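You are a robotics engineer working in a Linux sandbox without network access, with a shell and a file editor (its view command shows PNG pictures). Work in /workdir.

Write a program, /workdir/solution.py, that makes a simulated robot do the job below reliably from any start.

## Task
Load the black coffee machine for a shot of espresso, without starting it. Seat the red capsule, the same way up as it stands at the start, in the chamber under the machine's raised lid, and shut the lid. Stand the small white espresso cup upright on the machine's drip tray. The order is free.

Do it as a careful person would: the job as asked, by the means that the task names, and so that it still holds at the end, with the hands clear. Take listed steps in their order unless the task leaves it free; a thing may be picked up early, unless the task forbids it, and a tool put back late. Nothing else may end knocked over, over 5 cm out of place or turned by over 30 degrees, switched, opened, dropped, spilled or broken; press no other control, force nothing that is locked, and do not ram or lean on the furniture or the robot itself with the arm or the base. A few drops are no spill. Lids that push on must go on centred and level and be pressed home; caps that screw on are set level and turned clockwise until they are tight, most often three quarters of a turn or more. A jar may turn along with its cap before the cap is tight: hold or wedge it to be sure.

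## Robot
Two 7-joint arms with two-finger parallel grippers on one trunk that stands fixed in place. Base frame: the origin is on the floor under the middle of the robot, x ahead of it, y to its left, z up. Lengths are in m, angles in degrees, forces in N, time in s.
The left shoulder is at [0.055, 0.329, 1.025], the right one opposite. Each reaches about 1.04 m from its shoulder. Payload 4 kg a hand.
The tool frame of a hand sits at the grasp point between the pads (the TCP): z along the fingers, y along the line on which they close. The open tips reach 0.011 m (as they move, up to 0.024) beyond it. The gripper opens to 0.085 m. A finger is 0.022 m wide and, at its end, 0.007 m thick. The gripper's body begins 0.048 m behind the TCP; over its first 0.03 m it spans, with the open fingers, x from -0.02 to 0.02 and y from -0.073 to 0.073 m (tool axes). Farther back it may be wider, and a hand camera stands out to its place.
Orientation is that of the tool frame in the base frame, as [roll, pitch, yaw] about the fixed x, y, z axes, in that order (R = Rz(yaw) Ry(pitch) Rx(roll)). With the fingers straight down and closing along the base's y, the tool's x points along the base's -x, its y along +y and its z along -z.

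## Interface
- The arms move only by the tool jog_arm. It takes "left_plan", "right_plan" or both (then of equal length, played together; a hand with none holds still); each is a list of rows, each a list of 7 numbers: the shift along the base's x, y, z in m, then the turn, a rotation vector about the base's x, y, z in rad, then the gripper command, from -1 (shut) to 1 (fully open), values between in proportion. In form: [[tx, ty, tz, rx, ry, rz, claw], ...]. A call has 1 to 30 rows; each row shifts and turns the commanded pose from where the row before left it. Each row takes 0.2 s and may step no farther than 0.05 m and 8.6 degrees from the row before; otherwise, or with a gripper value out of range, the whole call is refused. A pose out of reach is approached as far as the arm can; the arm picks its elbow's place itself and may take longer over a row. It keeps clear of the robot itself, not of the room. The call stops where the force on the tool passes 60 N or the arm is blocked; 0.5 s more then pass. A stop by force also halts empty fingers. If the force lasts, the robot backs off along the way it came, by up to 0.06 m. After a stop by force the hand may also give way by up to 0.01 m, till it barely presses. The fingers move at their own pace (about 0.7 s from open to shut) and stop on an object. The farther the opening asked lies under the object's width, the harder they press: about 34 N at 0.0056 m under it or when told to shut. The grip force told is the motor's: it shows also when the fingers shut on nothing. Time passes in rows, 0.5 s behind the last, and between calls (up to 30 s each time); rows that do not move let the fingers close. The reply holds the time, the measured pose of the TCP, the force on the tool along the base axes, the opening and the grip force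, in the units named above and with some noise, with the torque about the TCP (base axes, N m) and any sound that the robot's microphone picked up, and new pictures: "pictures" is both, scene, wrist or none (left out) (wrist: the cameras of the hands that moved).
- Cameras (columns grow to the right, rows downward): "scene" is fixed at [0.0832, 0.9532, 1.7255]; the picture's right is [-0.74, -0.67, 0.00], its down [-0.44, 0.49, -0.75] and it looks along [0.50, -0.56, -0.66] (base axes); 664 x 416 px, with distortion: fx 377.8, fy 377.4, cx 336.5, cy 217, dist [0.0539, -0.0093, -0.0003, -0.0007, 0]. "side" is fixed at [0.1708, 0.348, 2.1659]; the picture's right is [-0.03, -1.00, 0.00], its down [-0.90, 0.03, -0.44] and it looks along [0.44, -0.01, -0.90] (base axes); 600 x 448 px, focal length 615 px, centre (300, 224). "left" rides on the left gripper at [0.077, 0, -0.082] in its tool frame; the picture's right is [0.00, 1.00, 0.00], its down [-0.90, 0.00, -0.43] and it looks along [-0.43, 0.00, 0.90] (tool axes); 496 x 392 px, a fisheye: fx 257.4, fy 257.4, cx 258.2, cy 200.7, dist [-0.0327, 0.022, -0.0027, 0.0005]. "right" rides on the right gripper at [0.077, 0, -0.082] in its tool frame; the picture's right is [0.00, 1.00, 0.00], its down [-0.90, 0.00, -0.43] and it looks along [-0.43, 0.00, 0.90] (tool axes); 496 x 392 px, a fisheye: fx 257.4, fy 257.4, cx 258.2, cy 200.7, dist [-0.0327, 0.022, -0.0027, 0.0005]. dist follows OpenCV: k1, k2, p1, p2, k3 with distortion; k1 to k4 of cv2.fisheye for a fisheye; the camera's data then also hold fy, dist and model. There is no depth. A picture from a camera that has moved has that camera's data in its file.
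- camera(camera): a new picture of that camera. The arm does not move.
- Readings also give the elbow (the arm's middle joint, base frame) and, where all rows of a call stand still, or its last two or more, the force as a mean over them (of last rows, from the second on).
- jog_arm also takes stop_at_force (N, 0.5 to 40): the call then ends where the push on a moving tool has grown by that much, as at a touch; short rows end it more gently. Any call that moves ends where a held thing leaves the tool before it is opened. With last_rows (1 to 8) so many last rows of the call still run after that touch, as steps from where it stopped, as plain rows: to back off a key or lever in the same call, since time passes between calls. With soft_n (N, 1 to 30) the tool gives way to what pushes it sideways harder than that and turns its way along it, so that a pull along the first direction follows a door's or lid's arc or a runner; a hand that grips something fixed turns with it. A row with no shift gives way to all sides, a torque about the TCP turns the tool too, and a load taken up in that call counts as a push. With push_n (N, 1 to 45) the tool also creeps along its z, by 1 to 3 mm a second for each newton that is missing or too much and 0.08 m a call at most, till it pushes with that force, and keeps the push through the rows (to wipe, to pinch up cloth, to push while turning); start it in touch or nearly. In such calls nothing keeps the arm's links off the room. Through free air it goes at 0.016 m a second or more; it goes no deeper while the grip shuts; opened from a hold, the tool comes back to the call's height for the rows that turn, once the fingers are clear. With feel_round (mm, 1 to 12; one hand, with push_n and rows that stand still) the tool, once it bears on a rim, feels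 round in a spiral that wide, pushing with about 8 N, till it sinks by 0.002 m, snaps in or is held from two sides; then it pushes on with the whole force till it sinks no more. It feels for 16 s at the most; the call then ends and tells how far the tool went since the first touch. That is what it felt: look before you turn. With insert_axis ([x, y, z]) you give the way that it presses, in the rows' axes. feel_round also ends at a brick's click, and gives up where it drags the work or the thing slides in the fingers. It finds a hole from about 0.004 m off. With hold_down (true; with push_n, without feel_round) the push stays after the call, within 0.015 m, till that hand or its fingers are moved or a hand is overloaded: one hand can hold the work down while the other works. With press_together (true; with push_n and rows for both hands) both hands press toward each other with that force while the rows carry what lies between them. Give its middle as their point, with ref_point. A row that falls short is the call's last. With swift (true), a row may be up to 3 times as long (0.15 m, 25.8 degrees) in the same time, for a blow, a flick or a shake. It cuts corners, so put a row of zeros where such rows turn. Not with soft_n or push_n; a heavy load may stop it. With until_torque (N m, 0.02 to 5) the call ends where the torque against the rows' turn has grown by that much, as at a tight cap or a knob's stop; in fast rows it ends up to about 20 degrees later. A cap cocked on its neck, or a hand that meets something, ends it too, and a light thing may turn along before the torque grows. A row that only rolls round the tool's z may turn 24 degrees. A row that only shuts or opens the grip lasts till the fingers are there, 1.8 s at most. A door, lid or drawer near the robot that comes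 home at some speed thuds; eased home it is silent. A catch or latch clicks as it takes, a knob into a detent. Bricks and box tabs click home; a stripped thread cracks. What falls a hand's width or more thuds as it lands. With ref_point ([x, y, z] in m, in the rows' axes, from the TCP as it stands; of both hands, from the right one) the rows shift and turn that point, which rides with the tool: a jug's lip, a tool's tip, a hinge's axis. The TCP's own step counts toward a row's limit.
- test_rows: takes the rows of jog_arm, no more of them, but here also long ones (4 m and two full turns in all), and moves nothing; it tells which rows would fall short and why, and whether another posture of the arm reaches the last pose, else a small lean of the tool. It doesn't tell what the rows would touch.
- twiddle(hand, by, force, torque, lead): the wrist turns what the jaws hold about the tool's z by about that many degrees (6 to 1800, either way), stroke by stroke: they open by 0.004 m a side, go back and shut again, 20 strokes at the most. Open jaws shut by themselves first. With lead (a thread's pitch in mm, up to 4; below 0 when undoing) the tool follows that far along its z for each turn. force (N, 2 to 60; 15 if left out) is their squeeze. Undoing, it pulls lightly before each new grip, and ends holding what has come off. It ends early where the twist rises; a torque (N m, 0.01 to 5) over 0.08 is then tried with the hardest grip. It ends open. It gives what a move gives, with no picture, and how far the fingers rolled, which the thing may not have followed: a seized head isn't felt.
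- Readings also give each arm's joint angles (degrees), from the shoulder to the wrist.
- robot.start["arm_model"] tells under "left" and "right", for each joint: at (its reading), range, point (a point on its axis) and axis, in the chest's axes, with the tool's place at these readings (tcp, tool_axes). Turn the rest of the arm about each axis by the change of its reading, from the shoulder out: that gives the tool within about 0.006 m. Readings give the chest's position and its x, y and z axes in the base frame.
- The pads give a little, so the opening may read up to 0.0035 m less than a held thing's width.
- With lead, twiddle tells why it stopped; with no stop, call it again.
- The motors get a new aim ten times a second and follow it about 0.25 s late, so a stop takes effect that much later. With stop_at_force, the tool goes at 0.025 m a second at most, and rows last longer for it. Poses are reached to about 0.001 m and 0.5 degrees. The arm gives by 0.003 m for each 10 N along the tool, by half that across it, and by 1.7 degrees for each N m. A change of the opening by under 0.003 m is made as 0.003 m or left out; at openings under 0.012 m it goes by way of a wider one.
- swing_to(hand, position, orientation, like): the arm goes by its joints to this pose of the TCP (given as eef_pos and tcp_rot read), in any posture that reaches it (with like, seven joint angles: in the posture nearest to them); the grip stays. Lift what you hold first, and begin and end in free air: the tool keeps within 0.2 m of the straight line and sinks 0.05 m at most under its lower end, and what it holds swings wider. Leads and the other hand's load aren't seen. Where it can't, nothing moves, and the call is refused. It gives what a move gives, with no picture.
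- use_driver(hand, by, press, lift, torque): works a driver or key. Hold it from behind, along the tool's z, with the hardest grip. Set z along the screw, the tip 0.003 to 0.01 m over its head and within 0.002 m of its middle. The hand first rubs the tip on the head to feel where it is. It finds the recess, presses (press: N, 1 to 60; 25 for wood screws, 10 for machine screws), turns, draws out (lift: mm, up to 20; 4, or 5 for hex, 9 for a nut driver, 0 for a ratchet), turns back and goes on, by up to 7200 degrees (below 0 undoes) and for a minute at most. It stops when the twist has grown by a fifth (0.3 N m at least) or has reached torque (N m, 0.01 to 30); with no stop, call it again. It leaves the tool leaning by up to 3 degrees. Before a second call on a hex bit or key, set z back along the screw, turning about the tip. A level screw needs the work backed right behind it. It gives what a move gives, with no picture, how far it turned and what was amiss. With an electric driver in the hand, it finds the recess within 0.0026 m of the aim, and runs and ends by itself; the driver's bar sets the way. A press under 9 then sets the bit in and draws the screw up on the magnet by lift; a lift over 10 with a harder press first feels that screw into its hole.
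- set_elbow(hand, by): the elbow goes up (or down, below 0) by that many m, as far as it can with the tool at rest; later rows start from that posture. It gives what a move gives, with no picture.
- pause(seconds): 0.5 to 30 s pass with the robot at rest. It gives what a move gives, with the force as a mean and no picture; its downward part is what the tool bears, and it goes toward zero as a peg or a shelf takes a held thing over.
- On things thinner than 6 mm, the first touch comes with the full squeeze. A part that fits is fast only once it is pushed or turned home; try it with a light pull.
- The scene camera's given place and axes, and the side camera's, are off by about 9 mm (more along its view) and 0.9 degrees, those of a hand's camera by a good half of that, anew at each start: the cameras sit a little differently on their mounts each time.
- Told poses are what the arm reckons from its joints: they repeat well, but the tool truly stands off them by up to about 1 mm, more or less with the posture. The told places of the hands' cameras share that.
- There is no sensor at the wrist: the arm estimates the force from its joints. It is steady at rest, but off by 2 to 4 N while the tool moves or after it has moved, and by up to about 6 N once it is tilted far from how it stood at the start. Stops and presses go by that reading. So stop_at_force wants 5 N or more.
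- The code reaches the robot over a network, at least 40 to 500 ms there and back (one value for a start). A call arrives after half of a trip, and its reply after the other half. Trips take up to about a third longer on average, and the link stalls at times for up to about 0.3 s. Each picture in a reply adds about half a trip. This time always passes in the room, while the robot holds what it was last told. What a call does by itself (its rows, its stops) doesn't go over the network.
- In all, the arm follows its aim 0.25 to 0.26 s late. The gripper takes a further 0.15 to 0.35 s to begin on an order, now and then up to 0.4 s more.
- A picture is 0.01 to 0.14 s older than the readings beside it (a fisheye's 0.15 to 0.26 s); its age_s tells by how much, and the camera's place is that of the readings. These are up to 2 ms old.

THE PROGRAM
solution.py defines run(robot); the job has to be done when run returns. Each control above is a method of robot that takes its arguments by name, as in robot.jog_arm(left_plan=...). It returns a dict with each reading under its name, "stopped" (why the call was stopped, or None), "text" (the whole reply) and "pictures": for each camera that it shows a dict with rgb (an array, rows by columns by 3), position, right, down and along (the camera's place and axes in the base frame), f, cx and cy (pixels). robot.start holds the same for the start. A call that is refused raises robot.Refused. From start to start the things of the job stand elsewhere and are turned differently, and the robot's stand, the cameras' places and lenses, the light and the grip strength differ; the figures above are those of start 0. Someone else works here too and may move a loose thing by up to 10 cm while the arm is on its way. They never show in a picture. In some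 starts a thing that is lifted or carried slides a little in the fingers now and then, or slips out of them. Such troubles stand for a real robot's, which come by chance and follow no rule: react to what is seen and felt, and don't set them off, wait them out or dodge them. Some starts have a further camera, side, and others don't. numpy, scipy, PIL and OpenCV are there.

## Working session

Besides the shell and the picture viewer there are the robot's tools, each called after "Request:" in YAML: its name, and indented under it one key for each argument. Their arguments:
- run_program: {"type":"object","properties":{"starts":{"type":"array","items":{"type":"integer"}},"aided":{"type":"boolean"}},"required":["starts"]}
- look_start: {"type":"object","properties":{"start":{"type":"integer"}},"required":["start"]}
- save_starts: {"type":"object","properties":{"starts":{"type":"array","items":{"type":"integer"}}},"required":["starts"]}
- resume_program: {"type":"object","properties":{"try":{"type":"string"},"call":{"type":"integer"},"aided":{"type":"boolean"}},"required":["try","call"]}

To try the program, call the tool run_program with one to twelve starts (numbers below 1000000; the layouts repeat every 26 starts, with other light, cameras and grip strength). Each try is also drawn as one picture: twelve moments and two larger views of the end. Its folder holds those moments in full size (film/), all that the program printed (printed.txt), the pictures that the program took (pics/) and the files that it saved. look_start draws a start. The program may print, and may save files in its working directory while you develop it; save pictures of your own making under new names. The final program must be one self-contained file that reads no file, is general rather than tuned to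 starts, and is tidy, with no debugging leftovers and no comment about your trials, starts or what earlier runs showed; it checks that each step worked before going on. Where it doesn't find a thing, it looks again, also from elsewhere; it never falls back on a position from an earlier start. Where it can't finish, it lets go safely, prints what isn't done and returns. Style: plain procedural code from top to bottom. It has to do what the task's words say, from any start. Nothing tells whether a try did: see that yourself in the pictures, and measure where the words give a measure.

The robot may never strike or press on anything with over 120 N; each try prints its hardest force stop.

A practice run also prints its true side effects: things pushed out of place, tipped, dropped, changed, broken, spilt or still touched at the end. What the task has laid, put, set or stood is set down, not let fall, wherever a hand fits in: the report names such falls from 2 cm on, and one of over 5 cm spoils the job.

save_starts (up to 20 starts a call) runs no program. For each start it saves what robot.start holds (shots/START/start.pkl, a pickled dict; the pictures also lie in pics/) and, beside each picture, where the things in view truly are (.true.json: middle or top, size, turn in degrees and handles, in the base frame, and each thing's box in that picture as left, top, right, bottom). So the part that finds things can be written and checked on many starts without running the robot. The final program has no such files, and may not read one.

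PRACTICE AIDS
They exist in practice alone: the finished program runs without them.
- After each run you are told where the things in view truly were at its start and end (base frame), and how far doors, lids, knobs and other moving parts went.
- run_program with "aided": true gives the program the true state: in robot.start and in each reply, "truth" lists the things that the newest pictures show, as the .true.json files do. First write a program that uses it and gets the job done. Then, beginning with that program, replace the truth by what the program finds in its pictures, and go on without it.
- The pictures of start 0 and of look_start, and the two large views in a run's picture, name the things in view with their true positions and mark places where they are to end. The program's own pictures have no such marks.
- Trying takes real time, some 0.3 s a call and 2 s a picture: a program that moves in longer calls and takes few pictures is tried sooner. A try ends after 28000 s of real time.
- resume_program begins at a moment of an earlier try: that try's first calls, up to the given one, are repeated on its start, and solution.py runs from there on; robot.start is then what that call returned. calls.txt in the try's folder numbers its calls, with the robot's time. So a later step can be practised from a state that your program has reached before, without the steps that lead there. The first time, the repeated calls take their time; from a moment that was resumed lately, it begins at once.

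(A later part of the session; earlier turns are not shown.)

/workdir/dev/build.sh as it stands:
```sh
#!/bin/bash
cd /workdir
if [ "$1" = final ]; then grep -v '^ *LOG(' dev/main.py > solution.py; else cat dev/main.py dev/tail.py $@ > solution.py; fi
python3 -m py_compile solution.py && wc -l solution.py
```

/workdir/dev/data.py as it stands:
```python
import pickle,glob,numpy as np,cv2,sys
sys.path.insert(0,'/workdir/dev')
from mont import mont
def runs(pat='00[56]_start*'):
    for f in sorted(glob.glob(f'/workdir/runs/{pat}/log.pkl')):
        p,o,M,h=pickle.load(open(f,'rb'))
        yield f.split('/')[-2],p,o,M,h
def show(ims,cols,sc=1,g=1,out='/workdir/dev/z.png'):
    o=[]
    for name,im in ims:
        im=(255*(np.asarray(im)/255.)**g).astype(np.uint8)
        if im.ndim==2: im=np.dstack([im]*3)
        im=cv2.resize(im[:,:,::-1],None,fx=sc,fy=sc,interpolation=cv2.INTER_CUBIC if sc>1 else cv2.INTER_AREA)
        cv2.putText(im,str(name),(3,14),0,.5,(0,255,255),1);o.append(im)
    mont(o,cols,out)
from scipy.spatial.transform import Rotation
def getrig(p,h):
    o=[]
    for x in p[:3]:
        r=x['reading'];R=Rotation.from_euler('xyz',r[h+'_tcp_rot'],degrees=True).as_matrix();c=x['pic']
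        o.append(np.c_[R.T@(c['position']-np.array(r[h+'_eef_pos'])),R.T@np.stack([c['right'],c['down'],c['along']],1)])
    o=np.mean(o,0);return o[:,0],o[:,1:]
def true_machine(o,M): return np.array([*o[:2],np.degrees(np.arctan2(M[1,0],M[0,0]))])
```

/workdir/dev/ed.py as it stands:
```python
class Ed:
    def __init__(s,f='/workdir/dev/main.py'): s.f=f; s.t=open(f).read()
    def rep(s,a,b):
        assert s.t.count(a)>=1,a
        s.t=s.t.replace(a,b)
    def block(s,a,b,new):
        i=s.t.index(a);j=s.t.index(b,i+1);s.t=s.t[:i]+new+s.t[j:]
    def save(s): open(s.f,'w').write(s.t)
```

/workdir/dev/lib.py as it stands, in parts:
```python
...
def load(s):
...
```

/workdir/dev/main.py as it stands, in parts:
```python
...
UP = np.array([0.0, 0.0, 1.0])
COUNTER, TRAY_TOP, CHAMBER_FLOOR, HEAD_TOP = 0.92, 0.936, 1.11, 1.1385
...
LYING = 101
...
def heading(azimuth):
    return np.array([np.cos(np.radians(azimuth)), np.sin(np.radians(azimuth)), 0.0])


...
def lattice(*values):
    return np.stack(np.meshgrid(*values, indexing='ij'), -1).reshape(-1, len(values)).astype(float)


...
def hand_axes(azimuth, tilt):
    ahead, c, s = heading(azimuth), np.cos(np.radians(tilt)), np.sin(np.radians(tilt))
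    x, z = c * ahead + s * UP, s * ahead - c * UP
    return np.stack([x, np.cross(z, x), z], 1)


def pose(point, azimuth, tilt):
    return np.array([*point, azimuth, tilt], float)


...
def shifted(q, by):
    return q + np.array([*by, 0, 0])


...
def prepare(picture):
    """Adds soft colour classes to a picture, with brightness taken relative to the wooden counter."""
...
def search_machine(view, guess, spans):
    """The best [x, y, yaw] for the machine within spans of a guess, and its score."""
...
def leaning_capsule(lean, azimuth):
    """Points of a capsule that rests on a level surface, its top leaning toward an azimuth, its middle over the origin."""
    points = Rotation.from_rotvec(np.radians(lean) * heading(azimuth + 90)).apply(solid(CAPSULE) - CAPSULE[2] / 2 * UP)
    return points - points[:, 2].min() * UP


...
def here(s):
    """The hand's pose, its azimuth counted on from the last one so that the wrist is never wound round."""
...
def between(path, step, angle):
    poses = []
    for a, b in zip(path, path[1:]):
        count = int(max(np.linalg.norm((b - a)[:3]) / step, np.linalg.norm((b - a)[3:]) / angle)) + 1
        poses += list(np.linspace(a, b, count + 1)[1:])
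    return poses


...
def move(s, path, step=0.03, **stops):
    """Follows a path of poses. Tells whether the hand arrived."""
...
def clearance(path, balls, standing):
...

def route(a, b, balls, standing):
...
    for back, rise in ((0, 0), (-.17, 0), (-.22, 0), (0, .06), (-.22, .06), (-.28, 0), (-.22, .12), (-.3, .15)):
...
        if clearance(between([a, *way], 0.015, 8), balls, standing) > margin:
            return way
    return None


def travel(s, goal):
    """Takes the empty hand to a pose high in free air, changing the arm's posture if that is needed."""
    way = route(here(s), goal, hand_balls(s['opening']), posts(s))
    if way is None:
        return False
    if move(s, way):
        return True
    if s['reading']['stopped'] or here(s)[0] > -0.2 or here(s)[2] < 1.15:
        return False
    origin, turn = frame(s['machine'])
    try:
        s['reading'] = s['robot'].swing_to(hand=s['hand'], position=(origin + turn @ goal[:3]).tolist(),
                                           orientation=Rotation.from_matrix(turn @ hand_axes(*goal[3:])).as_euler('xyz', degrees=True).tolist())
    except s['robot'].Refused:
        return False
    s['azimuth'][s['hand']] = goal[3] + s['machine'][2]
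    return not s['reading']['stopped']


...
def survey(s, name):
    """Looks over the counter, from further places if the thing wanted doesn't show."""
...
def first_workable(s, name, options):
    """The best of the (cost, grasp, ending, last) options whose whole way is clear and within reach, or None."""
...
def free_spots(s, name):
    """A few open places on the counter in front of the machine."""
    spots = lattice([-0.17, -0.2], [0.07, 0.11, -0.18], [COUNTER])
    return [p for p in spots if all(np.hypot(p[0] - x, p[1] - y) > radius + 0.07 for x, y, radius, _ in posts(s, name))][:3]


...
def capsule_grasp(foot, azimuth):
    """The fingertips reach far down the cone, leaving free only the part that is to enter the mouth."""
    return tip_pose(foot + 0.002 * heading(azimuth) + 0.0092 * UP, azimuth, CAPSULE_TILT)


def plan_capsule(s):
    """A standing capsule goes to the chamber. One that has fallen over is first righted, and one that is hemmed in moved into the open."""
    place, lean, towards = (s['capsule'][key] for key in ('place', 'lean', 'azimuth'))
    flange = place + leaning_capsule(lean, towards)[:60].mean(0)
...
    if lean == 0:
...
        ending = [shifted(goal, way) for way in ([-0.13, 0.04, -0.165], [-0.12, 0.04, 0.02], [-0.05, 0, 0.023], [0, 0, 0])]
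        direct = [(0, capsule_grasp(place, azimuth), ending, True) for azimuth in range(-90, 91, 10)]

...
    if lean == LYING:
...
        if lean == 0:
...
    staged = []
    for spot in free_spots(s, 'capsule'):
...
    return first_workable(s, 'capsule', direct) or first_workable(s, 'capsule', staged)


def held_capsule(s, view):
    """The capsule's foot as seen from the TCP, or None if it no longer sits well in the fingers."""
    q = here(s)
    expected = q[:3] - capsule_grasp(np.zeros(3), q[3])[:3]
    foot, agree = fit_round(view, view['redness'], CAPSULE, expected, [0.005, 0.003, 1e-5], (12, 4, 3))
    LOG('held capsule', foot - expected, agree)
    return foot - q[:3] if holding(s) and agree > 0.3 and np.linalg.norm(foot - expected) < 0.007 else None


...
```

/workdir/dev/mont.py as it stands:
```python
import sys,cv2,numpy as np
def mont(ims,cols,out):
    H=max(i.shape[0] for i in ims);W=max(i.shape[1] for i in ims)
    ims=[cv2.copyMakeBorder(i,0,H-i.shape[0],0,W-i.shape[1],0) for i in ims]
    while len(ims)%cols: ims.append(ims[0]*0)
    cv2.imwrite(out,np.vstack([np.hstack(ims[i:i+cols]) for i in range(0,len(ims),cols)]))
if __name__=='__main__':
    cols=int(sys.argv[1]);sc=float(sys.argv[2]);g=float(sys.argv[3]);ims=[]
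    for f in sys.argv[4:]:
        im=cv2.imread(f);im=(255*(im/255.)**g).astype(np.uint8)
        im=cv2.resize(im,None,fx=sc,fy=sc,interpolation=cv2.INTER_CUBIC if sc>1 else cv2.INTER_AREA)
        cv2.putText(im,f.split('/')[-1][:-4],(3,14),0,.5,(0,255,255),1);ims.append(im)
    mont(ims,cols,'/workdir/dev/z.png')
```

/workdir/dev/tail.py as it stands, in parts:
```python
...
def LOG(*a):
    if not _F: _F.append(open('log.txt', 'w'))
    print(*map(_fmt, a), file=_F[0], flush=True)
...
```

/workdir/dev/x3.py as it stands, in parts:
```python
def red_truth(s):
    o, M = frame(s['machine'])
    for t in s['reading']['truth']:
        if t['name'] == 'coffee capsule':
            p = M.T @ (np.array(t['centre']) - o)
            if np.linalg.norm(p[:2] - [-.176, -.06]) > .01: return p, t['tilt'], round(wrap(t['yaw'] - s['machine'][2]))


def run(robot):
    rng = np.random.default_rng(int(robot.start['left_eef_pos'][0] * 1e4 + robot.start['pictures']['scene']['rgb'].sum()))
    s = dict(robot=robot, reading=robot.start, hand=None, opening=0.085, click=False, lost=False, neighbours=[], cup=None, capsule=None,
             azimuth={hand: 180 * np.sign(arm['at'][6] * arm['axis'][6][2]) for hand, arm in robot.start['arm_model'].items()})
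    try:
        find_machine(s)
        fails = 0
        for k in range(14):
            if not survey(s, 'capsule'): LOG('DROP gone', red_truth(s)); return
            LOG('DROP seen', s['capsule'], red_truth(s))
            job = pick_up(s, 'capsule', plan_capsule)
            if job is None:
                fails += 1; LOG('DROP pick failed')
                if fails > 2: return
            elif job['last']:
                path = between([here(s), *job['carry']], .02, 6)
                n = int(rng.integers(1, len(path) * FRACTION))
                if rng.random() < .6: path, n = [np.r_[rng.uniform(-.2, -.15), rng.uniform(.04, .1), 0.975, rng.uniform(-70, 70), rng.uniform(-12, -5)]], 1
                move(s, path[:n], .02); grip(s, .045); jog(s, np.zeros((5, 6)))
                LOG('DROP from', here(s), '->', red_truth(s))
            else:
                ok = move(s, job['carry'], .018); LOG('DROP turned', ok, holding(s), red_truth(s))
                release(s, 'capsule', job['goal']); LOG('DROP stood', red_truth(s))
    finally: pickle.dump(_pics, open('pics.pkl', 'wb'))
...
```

View /workdir/dev/z.png

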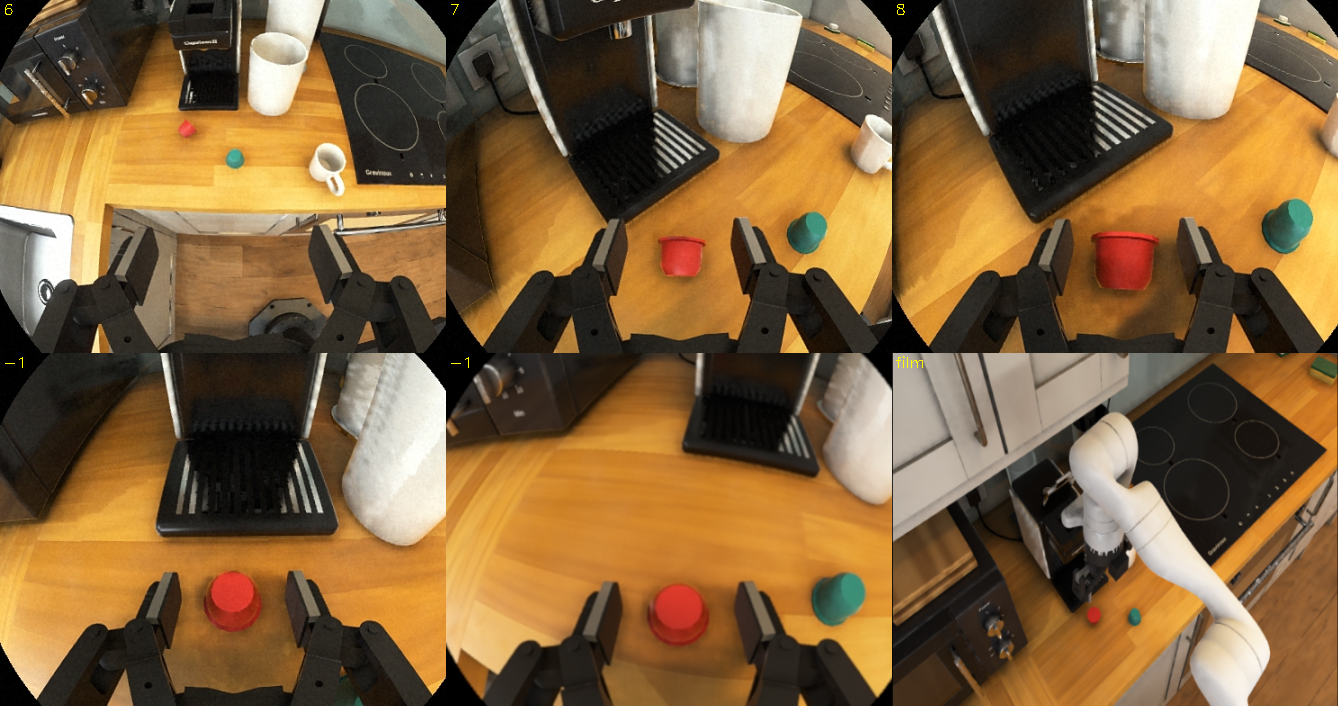

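```bash
cd /workdir/dev; grep -c 'def pinch' main.py; python3 - <<'E'
from ed import Ed
e=Ed()
e.block("def pinch","def held_capsule",'''def plan_capsule(s):
    """A standing capsule goes to the chamber. One that has fallen over is first righted, and one that is hemmed in moved into the open."""
    place, lean, towards = (s['capsule'][key] for key in ('place', 'lean', 'azimuth'))
    flange = place + leaning_capsule(lean, towards)[:60].mean(0)
    axis = np.cos(np.radians(lean)) * UP + np.sin(np.radians(lean)) * heading(towards)
    direct, holds = [], []
    if lean == 0:
        goal = capsule_grasp((HEAD_TOP - 0.009) * UP, s['front'])
        ending = [shifted(goal, way) for way in ([-0.13, 0.04, -0.165], [-0.12, 0.04, 0.02], [-0.05, 0, 0.023], [0, 0, 0])]
        direct = [(0, capsule_grasp(place, azimuth), ending, True) for azimuth in range(-90, 91, 10)]

    # A hold: a point on the capsule's axis, where it lies on the pads, the hand's azimuth, its tilt before and after.
    edge, tip, face = [-0.011, 0, 0.013], [0, 0, 0.023], [0, 0, 0.015]
    if lean == LYING:
        for turn in (-360, 0, 360):
            holds += [(0.008, edge, towards + turn, *tilts) for tilts in ((-10, 63), (0, 63), (25, 25))]
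            holds += [(0.009, tip, towards + turn + 180, 60, -10)]
            holds += [(0.013, face, towards + turn + side, tilt, tilt) for side in (-90, 90) for tilt in (0, 30, 57)]
    for azimuth in range(-90, 91, 30):
        if lean == 0:
            holds += [(0.009, tip, azimuth, tilt, tilt) for tilt in (0, 20)]
        elif lean != LYING:
            holds += [(0, face, azimuth, *tilts) for tilts in ((0, 63), (57, -10))]
    staged = []
    for spot in free_spots(s, 'capsule'):
        for along, on_pads, azimuth, tilt, final_tilt in holds:
            point = flange + along * axis
            height = point[2] - place[2] if tilt == final_tilt else 0.018
            grasp = pose(point - hand_axes(azimuth, tilt) @ on_pads, azimuth, tilt)
            goal = pose(spot + height * UP - hand_axes(s['front'], final_tilt) @ on_pads, s['front'], final_tilt)
            if abs(azimuth) < (250 if tilt <= 0 else 100):
                staged.append((300 * (tilt == final_tilt), grasp, [shifted(goal, 0.04 * UP), shifted(goal, 0.01 * UP), goal], False))
    return first_workable(s, 'capsule', direct) or first_workable(s, 'capsule', staged)


''')
e.block("def route","def travel",'''def route(a, b, balls, standing):
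    """A clear way from pose a to pose b: nearly straight, or else drawn back from the machine and higher. Or None."""
    low, high = sorted([a[2], b[2]])
    ways = [[np.r_[q[:2], max(q[2], min(low + 0.05, high)), q[3:]] for q in (a, b)]]
    for back, rise in ((0, 0), (-.17, 0), (-.22, 0), (0, .06), (-.22, .06), (-.28, 0), (-.22, .12), (-.3, .15)):
        over = [np.r_[q[:2], high + rise, q[3:]] for q in (a, b)]
        drawn = [np.r_[min(q[0], back), q[1:]] for q in over]
        ways += [[over[0], *drawn, over[1]], [np.r_[drawn[0][0], a[1:]], *drawn, over[1]]]
    margin = min(0.015, clearance([a, b], balls, standing) - 0.001)
    for way in ways:
        way = [q for q, before in zip([*way, b], [a, *way]) if np.abs(q - before).max() > 1e-6] or [b]
        if clearance(between([a, *way], 0.015, 8), balls, standing) > margin:
            return way
    return None


''')
e.save()
t=open('x3.py').read()
t=t.replace("rng.uniform(-.2, -.13), rng.uniform(.02, .1), 0.99, rng.uniform(-60, 60), rng.uniform(-5, 5)","rng.uniform(-.2, -.15), rng.uniform(.04, .1), 0.975, rng.uniform(-70, 70), rng.uniform(-12, -5)")
t=t.replace("if not survey(s, 'capsule'): LOG('DROP gone', red_truth(s)); return","if not survey(s, 'capsule'): LOG('DROP gone', red_truth(s)); return")
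open('x3.py','w').write(t)
E
./build.sh dev/x3.py
```

```text
1
1025 solution.py
```

Request:
run_program:
  starts: [6,9]
  aided: true

```text
start 6: the program ran to its end; ended at 73 s after 43 calls; force stops 0; side effects: coffee capsule was dropped, not set down; picture: runs/017_start6/film.png
truly, at the start (base frame, m): coffee capsule middle [0.703, 0.474, 0.933], turned -95.0 degrees; capsule chamber top [0.821, 0.38, 1.11], turned 0.0 degrees; capsule lid middle [0.857, 0.38, 1.195], turned to 62.0 degrees (shut 0.0, open 80.0); espresso cup middle [0.612, 0.144, 0.949], turned -159.0 degrees; coffee machine drip tray top [0.812, 0.38, 0.936], turned 0.0 degrees; hob four zone key middle [0.624, -0.355, 0.926], slid to -0.0 (shut 0.0, open 0.002); hob three zone key middle [0.624, -0.315, 0.926], slid to -0.0 (shut 0.0, open 0.002); hob two zone key middle [0.624, -0.275, 0.926], slid to -0.0 (shut 0.0, open 0.002); coffee capsule middle [0.645, 0.32, 0.933], turned 0.0 degrees; hob one zone key middle [0.624, -0.235, 0.926], slid to -0.0 (shut 0.0, open 0.002); hob plus key middle [0.624, -0.175, 0.926], slid to -0.0 (shut 0.0, open 0.002); oven temperature dial middle [0.564, -0.375, 0.82], turned to 0.0 degrees (shut 0.0, open 260.0); hob minus key middle [0.624, -0.135, 0.926], slid to -0.0 (shut 0.0, open 0.002); hob power key middle [0.624, -0.095, 0.926], slid to -0.0 (shut 0.0, open 0.002)
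truly, at the end (base frame, m): coffee capsule middle [0.661, 0.449, 0.933], turned -138.0 degrees; capsule chamber top [0.821, 0.38, 1.11], turned 0.0 degrees; capsule lid middle [0.857, 0.38, 1.195], turned to 62.0 degrees (shut 0.0, open 80.0); espresso cup middle [0.612, 0.144, 0.949], turned -159.0 degrees; coffee machine drip tray top [0.812, 0.38, 0.936], turned 0.0 degrees; coffee capsule middle [0.645, 0.32, 0.933], turned 0.0 degrees; microwave timer dial middle [0.76, 0.626, 1.017], turned to -0.0 degrees (shut 0.0, open 300.0); microwave power dial middle [0.76, 0.626, 1.114], turned to 180.0 degrees (shut 0.0, open 180.0); used capsule pot middle [0.8, 0.245, 0.995], turned 0.0 degrees; capsule coffee machine middle [0.933, 0.38, 1.03], turned -90.0 degrees; coffee key middle [0.92, 0.38, 1.137], slid to -0.0 (shut 0.0, open 0.002); hob four zone key middle [0.624, -0.355, 0.926], slid to -0.0 (shut 0.0, open 0.002); hob three zone key middle [0.624, -0.315, 0.926], slid to -0.0 (shut 0.0, open 0.002); hob two zone key middle [0.624, -0.275, 0.926], slid to -0.0 (shut 0.0, open 0.002); hob one zone key middle [0.624, -0.235, 0.926], slid to -0.0 (shut 0.0, open 0.002); hob plus key middle [0.624, -0.175, 0.926], slid to -0.0 (shut 0.0, open 0.002)
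truly, parts that move: capsule lid turns from 0 (shut) to 80 (open) degrees: 62 at the start, 62 to 62 on the way, 62 at the end; hob four zone key slides from 0 (shut) to 2 (open) mm: -0 at the start, -0 to -0 on the way, -0 at the end; hob three zone key slides from 0 (shut) to 2 (open) mm: -0 at the start, -0 to -0 on the way, -0 at the end; hob two zone key slides from 0 (shut) to 2 (open) mm: -0 at the start, -0 to -0 on the way, -0 at the end; hob one zone key slides from 0 (shut) to 2 (open) mm: -0 at the start, -0 to -0 on the way, -0 at the end; hob plus key slides from 0 (shut) to 2 (open) mm: -0 at the start, -0 to -0 on the way, -0 at the end; oven temperature dial turns from 0 (shut) to 260 (open) degrees: 0 at the start, 0 to 0 on the way, 0 at the end; hob minus key slides from 0 (shut) to 2 (open) mm: -0 at the start, -0 to -0 on the way, -0 at the end

start 9: the program ran to its end; ended at 78 s after 43 calls; force stops 0; side effects: none; picture: runs/017_start9/film.png
truly, at the start (base frame, m): coffee capsule middle [0.625, 0.424, 0.933], turned -72.0 degrees; capsule chamber top [0.821, 0.38, 1.11], turned 0.0 degrees; capsule lid middle [0.857, 0.38, 1.195], turned to 62.0 degrees (shut 0.0, open 80.0); espresso cup middle [0.732, 0.125, 0.949], turned -18.0 degrees; coffee machine drip tray top [0.812, 0.38, 0.936], turned 0.0 degrees; hob four zone key middle [0.624, -0.355, 0.926], slid to -0.0 (shut 0.0, open 0.002); hob three zone key middle [0.624, -0.315, 0.926], slid to -0.0 (shut 0.0, open 0.002); hob two zone key middle [0.624, -0.275, 0.926], slid to -0.0 (shut 0.0, open 0.002); coffee capsule middle [0.645, 0.32, 0.933], turned 0.0 degrees; hob one zone key middle [0.624, -0.235, 0.926], slid to -0.0 (shut 0.0,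 open 0.002); hob plus key middle [0.624, -0.175, 0.926], slid to -0.0 (shut 0.0, open 0.002); oven temperature dial middle [0.564, -0.375, 0.82], turned to 0.0 degrees (shut 0.0, open 260.0); hob minus key middle [0.624, -0.135, 0.926], slid to -0.0 (shut 0.0, open 0.002); hob power key middle [0.624, -0.095, 0.926], slid to -0.0 (shut 0.0, open 0.002)
truly, at the end (base frame, m): coffee capsule middle [0.649, 0.449, 0.936], turned -99.0 degrees; capsule chamber top [0.821, 0.38, 1.11], turned 0.0 degrees; capsule lid middle [0.857, 0.38, 1.195], turned to 62.0 degrees (shut 0.0, open 80.0); espresso cup middle [0.732, 0.125, 0.949], turned -18.0 degrees; coffee machine drip tray top [0.812, 0.38, 0.936], turned 0.0 degrees; coffee capsule middle [0.645, 0.32, 0.933], turned 0.0 degrees; microwave timer dial middle [0.76, 0.626, 1.017], turned to -0.0 degrees (shut 0.0, open 300.0); microwave power dial middle [0.76, 0.626, 1.114], turned to 180.0 degrees (shut 0.0, open 180.0); used capsule pot middle [0.8, 0.245, 0.995], turned 0.0 degrees; capsule coffee machine middle [0.933, 0.38, 1.03], turned -90.0 degrees; coffee key middle [0.92, 0.38, 1.137], slid to -0.0 (shut 0.0, open 0.002); hob four zone key middle [0.624, -0.355, 0.926], slid to -0.0 (shut 0.0, open 0.002); hob three zone key middle [0.624, -0.315, 0.926], slid to -0.0 (shut 0.0, open 0.002); hob two zone key middle [0.624, -0.275, 0.926], slid to -0.0 (shut 0.0, open 0.002); hob one zone key middle [0.624, -0.235, 0.926], slid to -0.0 (shut 0.0, open 0.002); hob plus key middle [0.624, -0.175, 0.926], slid to -0.0 (shut 0.0, open 0.002)
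truly, parts that move: capsule lid turns from 0 (shut) to 80 (open) degrees: 62 at the start, 62 to 62 on the way, 62 at the end; hob four zone key slides from 0 (shut) to 2 (open) mm: -0 at the start, -0 to -0 on the way, -0 at the end; hob three zone key slides from 0 (shut) to 2 (open) mm: -0 at the start, -0 to -0 on the way, -0 at the end; hob two zone key slides from 0 (shut) to 2 (open) mm: -0 at the start, -0 to -0 on the way, -0 at the end; hob one zone key slides from 0 (shut) to 2 (open) mm: -0 at the start, -0 to -0 on the way, -0 at the end; hob plus key slides from 0 (shut) to 2 (open) mm: -0 at the start, -0 to -0 on the way, -0 at the end; oven temperature dial turns from 0 (shut) to 260 (open) degrees: 0 at the start, 0 to 0 on the way, 0 at the end; hob minus key slides from 0 (shut) to 2 (open) mm: -0 at the start, -0 to -0 on the way, -0 at the end
```

```bash
cd /workdir; cat > dev/d.sh <<'E'
cd /workdir; for r in $(ls runs | tail -$1); do echo $r; grep '^DROP\|unreach\|^plan\|move False' runs/$r/log.txt | grep -v 'True)$\|DROP seen\|changed by' | sed -E 's/(\.[0-9]{3})[0-9]/\1/g; s/place=|lean=|azimuth=//g; s/from \[.*\] ->/->/' | cut -c1-135| uniq -w 13 ; done
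E
bash dev/d.sh 2
```

```text
017_start6
DROP -> ([-0.075,0.128,0.936] 100 2)
plan capsule {[-0.072,0.131,0.92] 101 -120} ([-0.080,0.117,0.947,60.0,60.0] [-0.166,0.070,0.960,1.630,-10.0] False)
DROP turned True True ([-0.168,0.070,0.952] 29 -160)
DROP stood ([-0.161,0.069,0.933] 0 -138)
  move False [-0.36,-0.06,1.21,1.63,45.0] err [194.6,130.5,-184.8,-0.2,-54.9]  [-14,60,-37,14,35,117,4] (0.8 0.6 -0.1) 0.085 69.0 
DROP gone ([-0.161,0.069,0.933] 0 -138)
017_start9
DROP -> None
plan capsule {[-0.132,0.032,0.92] 180 0} ([-0.144,0.032,0.954,0.0,57.0] [-0.167,0.070,0.952,1.638,-10.0] False)
DROP turned True True ([-0.181,0.070,0.943] 114 -113)
DROP stood ([-0.173,0.068,0.936] 100 -99)
  move False [-0.36,-0.06,1.21,1.639,45.0] err [193.1,131.0,-178.6,-0.1,-54.8]  [-7,58,25,15,159,-117,-166] (1.1 0.5 0.4) 0.085 74.3 
DROP gone ([-0.173,0.068,0.936] 100 -99)
```

```bash
cd /workdir/dev; python3 - <<'E'
from ed import Ed
e=Ed()
e.rep('''    low, high = sorted([a[2], b[2]])
    ways = [[np.r_[q[:2], max(q[2], min(low + 0.05, high)), q[3:]] for q in (a, b)]]
''','''    ways = [[]]
''')
e.rep("high + rise, q[3:]]","max(a[2], b[2]) + rise, q[3:]]")
e.rep("nearly straight, or else","straight, or else")
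e.rep("lattice([-0.17, -0.2], [0.07, 0.11, -0.18], [COUNTER])","lattice([-0.195, -0.16], [0.07, 0.11, -0.18], [COUNTER])")
e.rep("grasp, [shifted(goal, 0.04 * UP), shifted(goal, 0.01 * UP), goal], False))\n    return first_workable(s, 'capsule'","grasp, [shifted(goal, 0.05 * UP), shifted(goal, 0.01 * UP), goal], False))\n    return first_workable(s, 'capsule'")
e.rep("move(s, [shifted(here(s), 0.06 * UP)], 0.012)","move(s, [shifted(here(s), 0.05 * UP)], 0.012)")
e.save()
import json,glob
for s in range(26):
    T=json.load(open(glob.glob(f'../shots/{s}/pics/*scene*.true.json')[0]))
    T=T if isinstance(T,list) else list(T.values())[0]
    c=[t for t in T if t['name']=='capsule chamber']
    print(s,c and (c[0].get('top') or c[0].get('centre'))[1],end='; ')
E
./build.sh dev/x3.py
```

```text
1024 solution.pyTraceback (most recent call last):
  File "<stdin>", line 17, in <module>
TypeError: 'float' object is not iterable
```

```bash
cd /workdir/dev; python3 - <<'E'
import pickle,numpy as np,main
from main import *
main.LOG=lambda *a:None
for s in range(26):
    st=pickle.load(open(f'../shots/{s}/start.pkl','rb'))
    g,sc=search_machine(prepare(st['pictures']['scene']),[0.72,0,0],[.42,.9,80])
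    print(s,np.round(g,2).tolist(),round(sc,2),end='; ')
E
```

```text
0 [0.83, 0.39, 2.67] 0.7; 1 [0.83, -0.45, -44.63] 0.89; 2 [0.84, 0.43, 2.27] 0.91; 3 [0.88, 0.38, 1.06] 0.93; 4 [0.78, 0.36, -0.69] 0.78; 5 [0.84, -0.31, -42.63] 0.99; 6 [0.84, 0.39, 1.43] 0.81; 7 [0.86, 0.43, 1.35] 0.49; 8 [0.84, -0.32, -43.54] 0.67; 9 [0.83, 0.35, 0.97] 0.9; 10 [0.82, 0.27, -2.41] 0.33; 11 [0.79, -0.35, -45.73] 0.59; 12 [0.79, 0.29, 2.7] 0.75; 13 [0.83, -0.3, -45.04] 0.62; 14 [0.83, -0.31, -46.39] 0.74; 15 [0.79, -0.37, -46.04] 0.89; 16 [0.81, 0.33, 0.48] 0.75; 17 [0.82, 0.41, -1.38] 0.92; 18 [0.8, -0.33, -46.45] 0.67; 19 [0.81, 0.39, -1.61] 0.7; 20 [0.83, -0.34, -44.74] 0.71; 21 [0.79, 0.28, 0.16] 1.0; 22 [0.82, 0.26, 0.22] 0.9; 23 [0.86, -0.33, -45.4] 0.83; 24 [0.81, 0.38, -0.0] 0.76; 25 [0.82, 0.28, -0.0] 0.87; 
```

Request:
run_program:
  starts: [9,11,13]
  aided: true

```text
start 9: the program ran to its end; ended at 144 s after 91 calls; force stops 0; side effects: none; picture: runs/018_start9/film.png
truly, at the start (base frame, m): coffee capsule middle [0.625, 0.424, 0.933], turned -72.0 degrees; capsule chamber top [0.821, 0.38, 1.11], turned 0.0 degrees; capsule lid middle [0.857, 0.38, 1.195], turned to 62.0 degrees (shut 0.0, open 80.0); espresso cup middle [0.732, 0.125, 0.949], turned -18.0 degrees; coffee machine drip tray top [0.812, 0.38, 0.936], turned 0.0 degrees; hob four zone key middle [0.624, -0.355, 0.926], slid to -0.0 (shut 0.0, open 0.002); hob three zone key middle [0.624, -0.315, 0.926], slid to -0.0 (shut 0.0, open 0.002); hob two zone key middle [0.624, -0.275, 0.926], slid to -0.0 (shut 0.0, open 0.002); coffee capsule middle [0.645, 0.32, 0.933], turned 0.0 degrees; hob one zone key middle [0.624, -0.235, 0.926], slid to -0.0 (shut 0.0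, open 0.002); hob plus key middle [0.624, -0.175, 0.926], slid to -0.0 (shut 0.0, open 0.002); oven temperature dial middle [0.564, -0.375, 0.82], turned to 0.0 degrees (shut 0.0, open 260.0); hob minus key middle [0.624, -0.135, 0.926], slid to -0.0 (shut 0.0, open 0.002); hob power key middle [0.624, -0.095, 0.926], slid to -0.0 (shut 0.0, open 0.002)
truly, at the end (base frame, m): coffee capsule middle [0.658, 0.448, 0.936], turned -145.0 degrees; capsule chamber top [0.821, 0.38, 1.11], turned 0.0 degrees; capsule lid middle [0.857, 0.38, 1.195], turned to 62.0 degrees (shut 0.0, open 80.0); espresso cup middle [0.732, 0.125, 0.949], turned -18.0 degrees; coffee machine drip tray top [0.812, 0.38, 0.936], turned 0.0 degrees; coffee capsule middle [0.645, 0.32, 0.933], turned 0.0 degrees; microwave timer dial middle [0.76, 0.626, 1.017], turned to -0.0 degrees (shut 0.0, open 300.0); microwave power dial middle [0.76, 0.626, 1.114], turned to 180.0 degrees (shut 0.0, open 180.0); used capsule pot middle [0.8, 0.245, 0.995], turned 0.0 degrees; capsule coffee machine middle [0.933, 0.38, 1.03], turned -90.0 degrees; coffee key middle [0.92, 0.38, 1.137], slid to -0.0 (shut 0.0, open 0.002); hob four zone key middle [0.624, -0.355, 0.926], slid to -0.0 (shut 0.0, open 0.002); hob three zone key middle [0.624, -0.315, 0.926], slid to -0.0 (shut 0.0, open 0.002); hob two zone key middle [0.624, -0.275, 0.926], slid to -0.0 (shut 0.0, open 0.002); hob one zone key middle [0.624, -0.235, 0.926], slid to -0.0 (shut 0.0, open 0.002); hob plus key middle [0.624, -0.175, 0.926], slid to -0.0 (shut 0.0, open 0.002)
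truly, parts that move: capsule lid turns from 0 (shut) to 80 (open) degrees: 62 at the start, 62 to 62 on the way, 62 at the end; hob four zone key slides from 0 (shut) to 2 (open) mm: -0 at the start, -0 to -0 on the way, -0 at the end; hob three zone key slides from 0 (shut) to 2 (open) mm: -0 at the start, -0 to -0 on the way, -0 at the end; hob two zone key slides from 0 (shut) to 2 (open) mm: -0 at the start, -0 to -0 on the way, -0 at the end; hob one zone key slides from 0 (shut) to 2 (open) mm: -0 at the start, -0 to -0 on the way, -0 at the end; hob plus key slides from 0 (shut) to 2 (open) mm: -0 at the start, -0 to -0 on the way, -0 at the end; oven temperature dial turns from 0 (shut) to 260 (open) degrees: 0 at the start, 0 to 0 on the way, 0 at the end; hob minus key slides from 0 (shut) to 2 (open) mm: -0 at the start, -0 to -0 on the way, -0 at the end

start 11: the program ran to its end; ended at 215 s after 145 calls; force stops 0; side effects: none; picture: runs/018_start11/film.png
truly, at the start (base frame, m): coffee capsule middle [0.784, -0.185, 0.933], turned 167.0 degrees; capsule chamber top [0.814, -0.347, 1.11], turned -45.0 degrees; capsule lid middle [0.839, -0.372, 1.195], turned to 62.0 degrees (shut 0.0, open 80.0); espresso cup middle [0.575, -0.385, 0.949], turned -61.0 degrees; coffee machine drip tray top [0.808, -0.341, 0.936], turned -45.0 degrees; hob power key middle [0.339, -0.544, 0.926], slid to -0.0 (shut 0.0, open 0.002); hob minus key middle [0.31, -0.572, 0.926], slid to -0.0 (shut 0.0, open 0.002); oven mode dial middle [0.338, -0.459, 0.82], turned to 0.0 degrees (shut 0.0, open 270.0); coffee capsule middle [0.647, -0.265, 0.933], turned -45.0 degrees; hob plus key middle [0.282, -0.6, 0.926], slid to -0.0 (shut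 0.0, open 0.002); used capsule pot middle [0.704, -0.428, 0.995], turned -45.0 degrees; hob one zone key middle [0.24, -0.643, 0.926], slid to -0.0 (shut 0.0, open 0.002); hob two zone key middle [0.211, -0.671, 0.926], slid to -0.0 (shut 0.0, open 0.002)
truly, at the end (base frame, m): coffee capsule middle [0.741, -0.179, 0.933], turned -55.0 degrees; capsule chamber top [0.814, -0.347, 1.11], turned -45.0 degrees; capsule lid middle [0.839, -0.372, 1.195], turned to 62.0 degrees (shut 0.0, open 80.0); espresso cup middle [0.575, -0.385, 0.949], turned -61.0 degrees; coffee machine drip tray top [0.808, -0.341, 0.936], turned -45.0 degrees; coffee capsule middle [0.647, -0.265, 0.933], turned -45.0 degrees; used capsule pot middle [0.704, -0.428, 0.995], turned -45.0 degrees; microwave power dial middle [0.945, -0.13, 1.114], turned to 180.0 degrees (shut 0.0, open 180.0)
truly, parts that move: capsule lid turns from 0 (shut) to 80 (open) degrees: 62 at the start, 62 to 62 on the way, 62 at the end; hob power key slides from 0 (shut) to 2 (open) mm: -0 at the start, -0 to -0 on the way, -0 at the end; hob minus key slides from 0 (shut) to 2 (open) mm: -0 at the start, -0 to -0 on the way, -0 at the end; oven mode dial turns from 0 (shut) to 270 (open) degrees: 0 at the start, 0 to 0 on the way, 0 at the end; hob plus key slides from 0 (shut) to 2 (open) mm: -0 at the start, -0 to -0 on the way, -0 at the end; hob one zone key slides from 0 (shut) to 2 (open) mm: -0 at the start, -0 to -0 on the way, -0 at the end; hob two zone key slides from 0 (shut) to 2 (open) mm: -0 at the start, -0 to -0 on the way, -0 at the end; microwave power dial turns from 0 (shut) to 180 (open) degrees: 180 at the start, 180 to 180 on the way, 180 at the end

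start 13: the program ran to its end; ended at 48 s after 28 calls; force stops 0; side effects: none; picture: runs/018_start13/film.png
truly, at the start (base frame, m): coffee capsule middle [0.805, -0.114, 0.933], turned -70.0 degrees; capsule chamber top [0.849, -0.312, 1.11], turned -45.0 degrees; capsule lid middle [0.874, -0.337, 1.195], turned to 62.0 degrees (shut 0.0, open 80.0); espresso cup middle [0.509, -0.35, 0.949], turned 2.0 degrees; coffee machine drip tray top [0.843, -0.305, 0.936], turned -45.0 degrees; hob power key middle [0.374, -0.508, 0.926], slid to -0.0 (shut 0.0, open 0.002); hob minus key middle [0.346, -0.537, 0.926], slid to -0.0 (shut 0.0, open 0.002); hob plus key middle [0.317, -0.565, 0.926], slid to -0.0 (shut 0.0, open 0.002); oven mode dial middle [0.374, -0.423, 0.82], turned to 0.0 degrees (shut 0.0, open 270.0); hob one zone key middle [0.275, -0.607, 0.926], slid to -0.0 (shut 0.0, open 0.002); coffee capsule middle [0.682, -0.23, 0.933], turned -45.0 degrees; hob two zone key middle [0.247, -0.636, 0.926], slid to -0.0 (shut 0.0, open 0.002); used capsule pot middle [0.739, -0.392, 0.995], turned -45.0 degrees; hob three zone key middle [0.218, -0.664, 0.926], slid to -0.0 (shut 0.0, open 0.002); hob four zone key middle [0.19, -0.692, 0.926], slid to -0.0 (shut 0.0, open 0.002)
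truly, at the end (base frame, m): coffee capsule middle [0.805, -0.114, 0.933], turned -70.0 degrees; capsule chamber top [0.849, -0.312, 1.11], turned -45.0 degrees; capsule lid middle [0.874, -0.337, 1.195], turned to 62.0 degrees (shut 0.0, open 80.0); espresso cup middle [0.509, -0.35, 0.949], turned 2.0 degrees; coffee machine drip tray top [0.843, -0.305, 0.936], turned -45.0 degrees; hob power key middle [0.374, -0.508, 0.926], slid to -0.0 (shut 0.0, open 0.002); hob minus key middle [0.346, -0.537, 0.926], slid to -0.0 (shut 0.0, open 0.002); hob plus key middle [0.317, -0.565, 0.926], slid to -0.0 (shut 0.0, open 0.002); oven mode dial middle [0.374, -0.423, 0.82], turned to 0.0 degrees (shut 0.0, open 270.0); hob one zone key middle [0.275, -0.607, 0.926], slid to -0.0 (shut 0.0, open 0.002); hob two zone key middle [0.247, -0.636, 0.926], slid to -0.0 (shut 0.0, open 0.002); coffee capsule middle [0.682, -0.23, 0.933], turned -45.0 degrees; used capsule pot middle [0.739, -0.392, 0.995], turned -45.0 degrees
truly, parts that move: capsule lid turns from 0 (shut) to 80 (open) degrees: 62 at the start, 62 to 62 on the way, 62 at the end; hob power key slides from 0 (shut) to 2 (open) mm: -0 at the start, -0 to -0 on the way, -0 at the end; hob minus key slides from 0 (shut) to 2 (open) mm: -0 at the start, -0 to -0 on the way, -0 at the end; hob plus key slides from 0 (shut) to 2 (open) mm: -0 at the start, -0 to -0 on the way, -0 at the end; oven mode dial turns from 0 (shut) to 270 (open) degrees: 0 at the start, 0 to 0 on the way, 0 at the end; hob one zone key slides from 0 (shut) to 2 (open) mm: -0 at the start, -0 to -0 on the way, -0 at the end; hob two zone key slides from 0 (shut) to 2 (open) mm: -0 at the start, -0 to -0 on the way, -0 at the end; hob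 three zone key slides from 0 (shut) to 2 (open) mm: -0 at the start, -0 to -0 on the way, -0 at the end
```

```bash
cd /workdir; bash dev/d.sh 3
```

```text
018_start11
  move False [-0.187,0.056,0.975,-16.412,-10.466] err [4.5,3.9,1.7,5.9,8.6]  [12,68,11,2,-12,110,-68] (0.4 1.4 -0.9) 0.029 40.8 
DROP -> ([-0.182,0.047,0.936] 100 -112)
plan capsule {[-0.181,0.046,0.92] 101 -30} ([-0.176,0.043,0.948,-30.0,0.0] [-0.201,0.067,0.953,19.566,63.0] False)
DROP pick failed
plan capsule {[-0.181,0.046,0.92] 101 -30} ([-0.176,0.043,0.948,-30.0,0.0] [-0.201,0.067,0.953,19.566,63.0] False)
DROP pick failed
plan capsule {[-0.181,0.046,0.92] 101 -30} ([-0.176,0.043,0.948,-30.0,0.0] [-0.201,0.067,0.953,19.566,63.0] False)
DROP turned True True ([-0.190,0.070,0.953] 36 -110)
DROP stood ([-0.196,0.069,0.933] 0 -116)
  move False [-0.19,0.044,0.975,21.864,-11.894] err [-2.5,0.1,-0.1,1.6,6.8]  [13,68,89,2,-92,115,-34] (0.6 2.6 -0.7) 0.029 189.4 
DROP -> ([-0.170,0.067,0.933] 180 -10)
  unreachable [-0.207,0.065,0.944,19.566,63.0]
plan capsule {[-0.169,0.067,0.92] 180 0} None
DROP pick failed
018_start13
  move False [-0.301,-0.346,1.21,21.05,-0.1] err [0.4,0.3,1.3,359.8,-0.0]  [71,0,72,76,0,103,-22] (1.1 -0.4 0.3) 0.085 9.2 
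DROP gone ([-0.088,0.484,0.933] 0 -15)
018_start9
DROP -> ([-0.164,0.067,0.936] 100 -145)
plan capsule {[-0.159,0.070,0.92] 101 -60} ([-0.156,0.065,0.948,-60.0,0.0] [-0.201,0.069,0.953,1.642,63.0] False)
DROP pick failed
plan capsule {[-0.160,0.069,0.92] 101 -60} ([-0.157,0.063,0.948,-60.0,0.0] [-0.201,0.069,0.953,1.642,63.0] False)
DROP pick failed
plan capsule {[-0.160,0.069,0.92] 101 -60} ([-0.157,0.064,0.948,-60.0,0.0] [-0.201,0.069,0.953,1.642,63.0] False)
DROP pick failed
```

```bash
cd /workdir; grep -A22 -m1 'plan capsule.*False' runs/018_start9/log.txt | sed -E 's/ \(chamber[^)]*\)//; s/ \(cup[^)]*\)//' | cut -c1-150; cd dev; python3 - <<'E'
import pickle
from data import *
p=pickle.load(open('../runs/018_start9/pics.pkl','rb'))
q=pickle.load(open('../runs/018_start11/pics.pkl','rb'))
show([(i,p[i]['pic']['rgb'][120:392,100:420]) for i in (7,8,9)]+[(i,q[i]['pic']['rgb'][120:392,100:420]) for i in (7,8,9)],3,1.3)
E
```

```text
plan capsule {place=[-0.1595,0.0709,0.92] lean=101 azimuth=-60} ([-0.1565,0.0656,0.9487,-60.0,0.0] [-0.2016,0.0698,0.9537,1.6426,63.0] False)
  move True [-0.156,0.066,0.999,-60.0,0.0] err [-0.4,-0.8,-1.2,-0.3,-0.1]  [-172,-55,-112,45,-50,99,94] (0.8 1.2 2.6) 0.0596 53.5 
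  look 7 look_for (capsule [-0.1641,0.0676,0.923] -145 100)
capsule (0.8988 [-0.1688,0.0749,0.92] 0 0) (0.9 0.81) 0.8648
plan capsule {place=[-0.1688,0.0749,0.92] lean=0 azimuth=0} ([-0.1799,0.073,0.951,10.0,57.0] [-0.0113,-0.0003,1.1605,1.6426,57.0] True)
  move True [-0.196,0.07,1.001,10.0,57.0] err [-0.4,0.6,0.4,-0.2,0.1]  [-145,-38,-103,124,-121,48,108] (-0.3 0.9 3.0) 0.0596 57.9 
  look 8 look_for (capsule [-0.1641,0.0676,0.923] -145 100)
capsule (0.944 [-0.163,0.0697,0.92] 101 -50) (0.85 0.84) 0.944
plan capsule {place=[-0.163,0.0697,0.92] lean=101 azimuth=-50} ([-0.159,0.0651,0.9486,-50.0,0.0] [-0.2016,0.0698,0.9537,1.6426,63.0] False)
  move True [-0.159,0.065,0.999,-50.0,0.0] err [-0.0,-0.1,-0.6,0.2,-0.0]  [-173,-55,-114,45,-49,99,83] (-1.2 0.1 1.9) 0.0596 61.9 
  look 9 look_for (capsule [-0.1641,0.0676,0.923] -145 100)
capsule (0.898 [-0.1641,0.0679,0.92] 101 -60) (0.89 0.83) 0.898
  move True [-0.16,0.063,0.949,-50.0,0.0] err [-0.1,-1.4,1.0,0.2,0.1]  [-170,-57,-113,53,-50,92,86] (0.9 1.3 3.9) 0.0596 64.7 
  look 10 look_for (capsule [-0.1641,0.0676,0.923] -145 100)
capsule (0.8774 [-0.1711,0.0745,0.92] 0 0) (0.88 0.73) 0.7603
  move True [-0.159,0.065,0.999,-50.0,0.0] err [0.1,0.8,-0.1,-0.2,0.1]  [-173,-55,-113,45,-49,99,84] (0.0 -1.4 0.1) 0.0596 66.7 
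plan capsule {place=[-0.1711,0.0745,0.92] lean=0 azimuth=0} ([-0.1822,0.0725,0.951,10.0,57.0] [-0.0113,-0.0003,1.1605,1.6426,57.0] True)
  move True [-0.199,0.07,1.001,10.0,57.0] err [0.5,-0.3,-0.1,0.2,-0.2]  [-143,-40,-101,124,-120,49,106] (-0.4 1.1 3.8) 0.0596 70.6 
  look 11 look_for (capsule [-0.1641,0.0676,0.923] -145 100)
capsule (0.9415 [-0.163,0.0692,0.92] 101 -50) (0.85 0.84) 0.9415
plan capsule {place=[-0.163,0.0692,0.92] lean=101 azimuth=-50} ([-0.1591,0.0645,0.9486,-50.0,0.0] [-0.2016,0.0698,0.9537,1.6426,63.0] False)
  move True [-0.159,0.065,0.999,-50.0,0.0] err [0.1,0.6,-0.4,-0.1,-0.3]  [-173,-55,-112,44,-50,100,84] (0.2 0.5 1.4) 0.0596 74.6 
  look 12 look_for (capsule [-0.1641,0.0676,0.923] -145 100)
```

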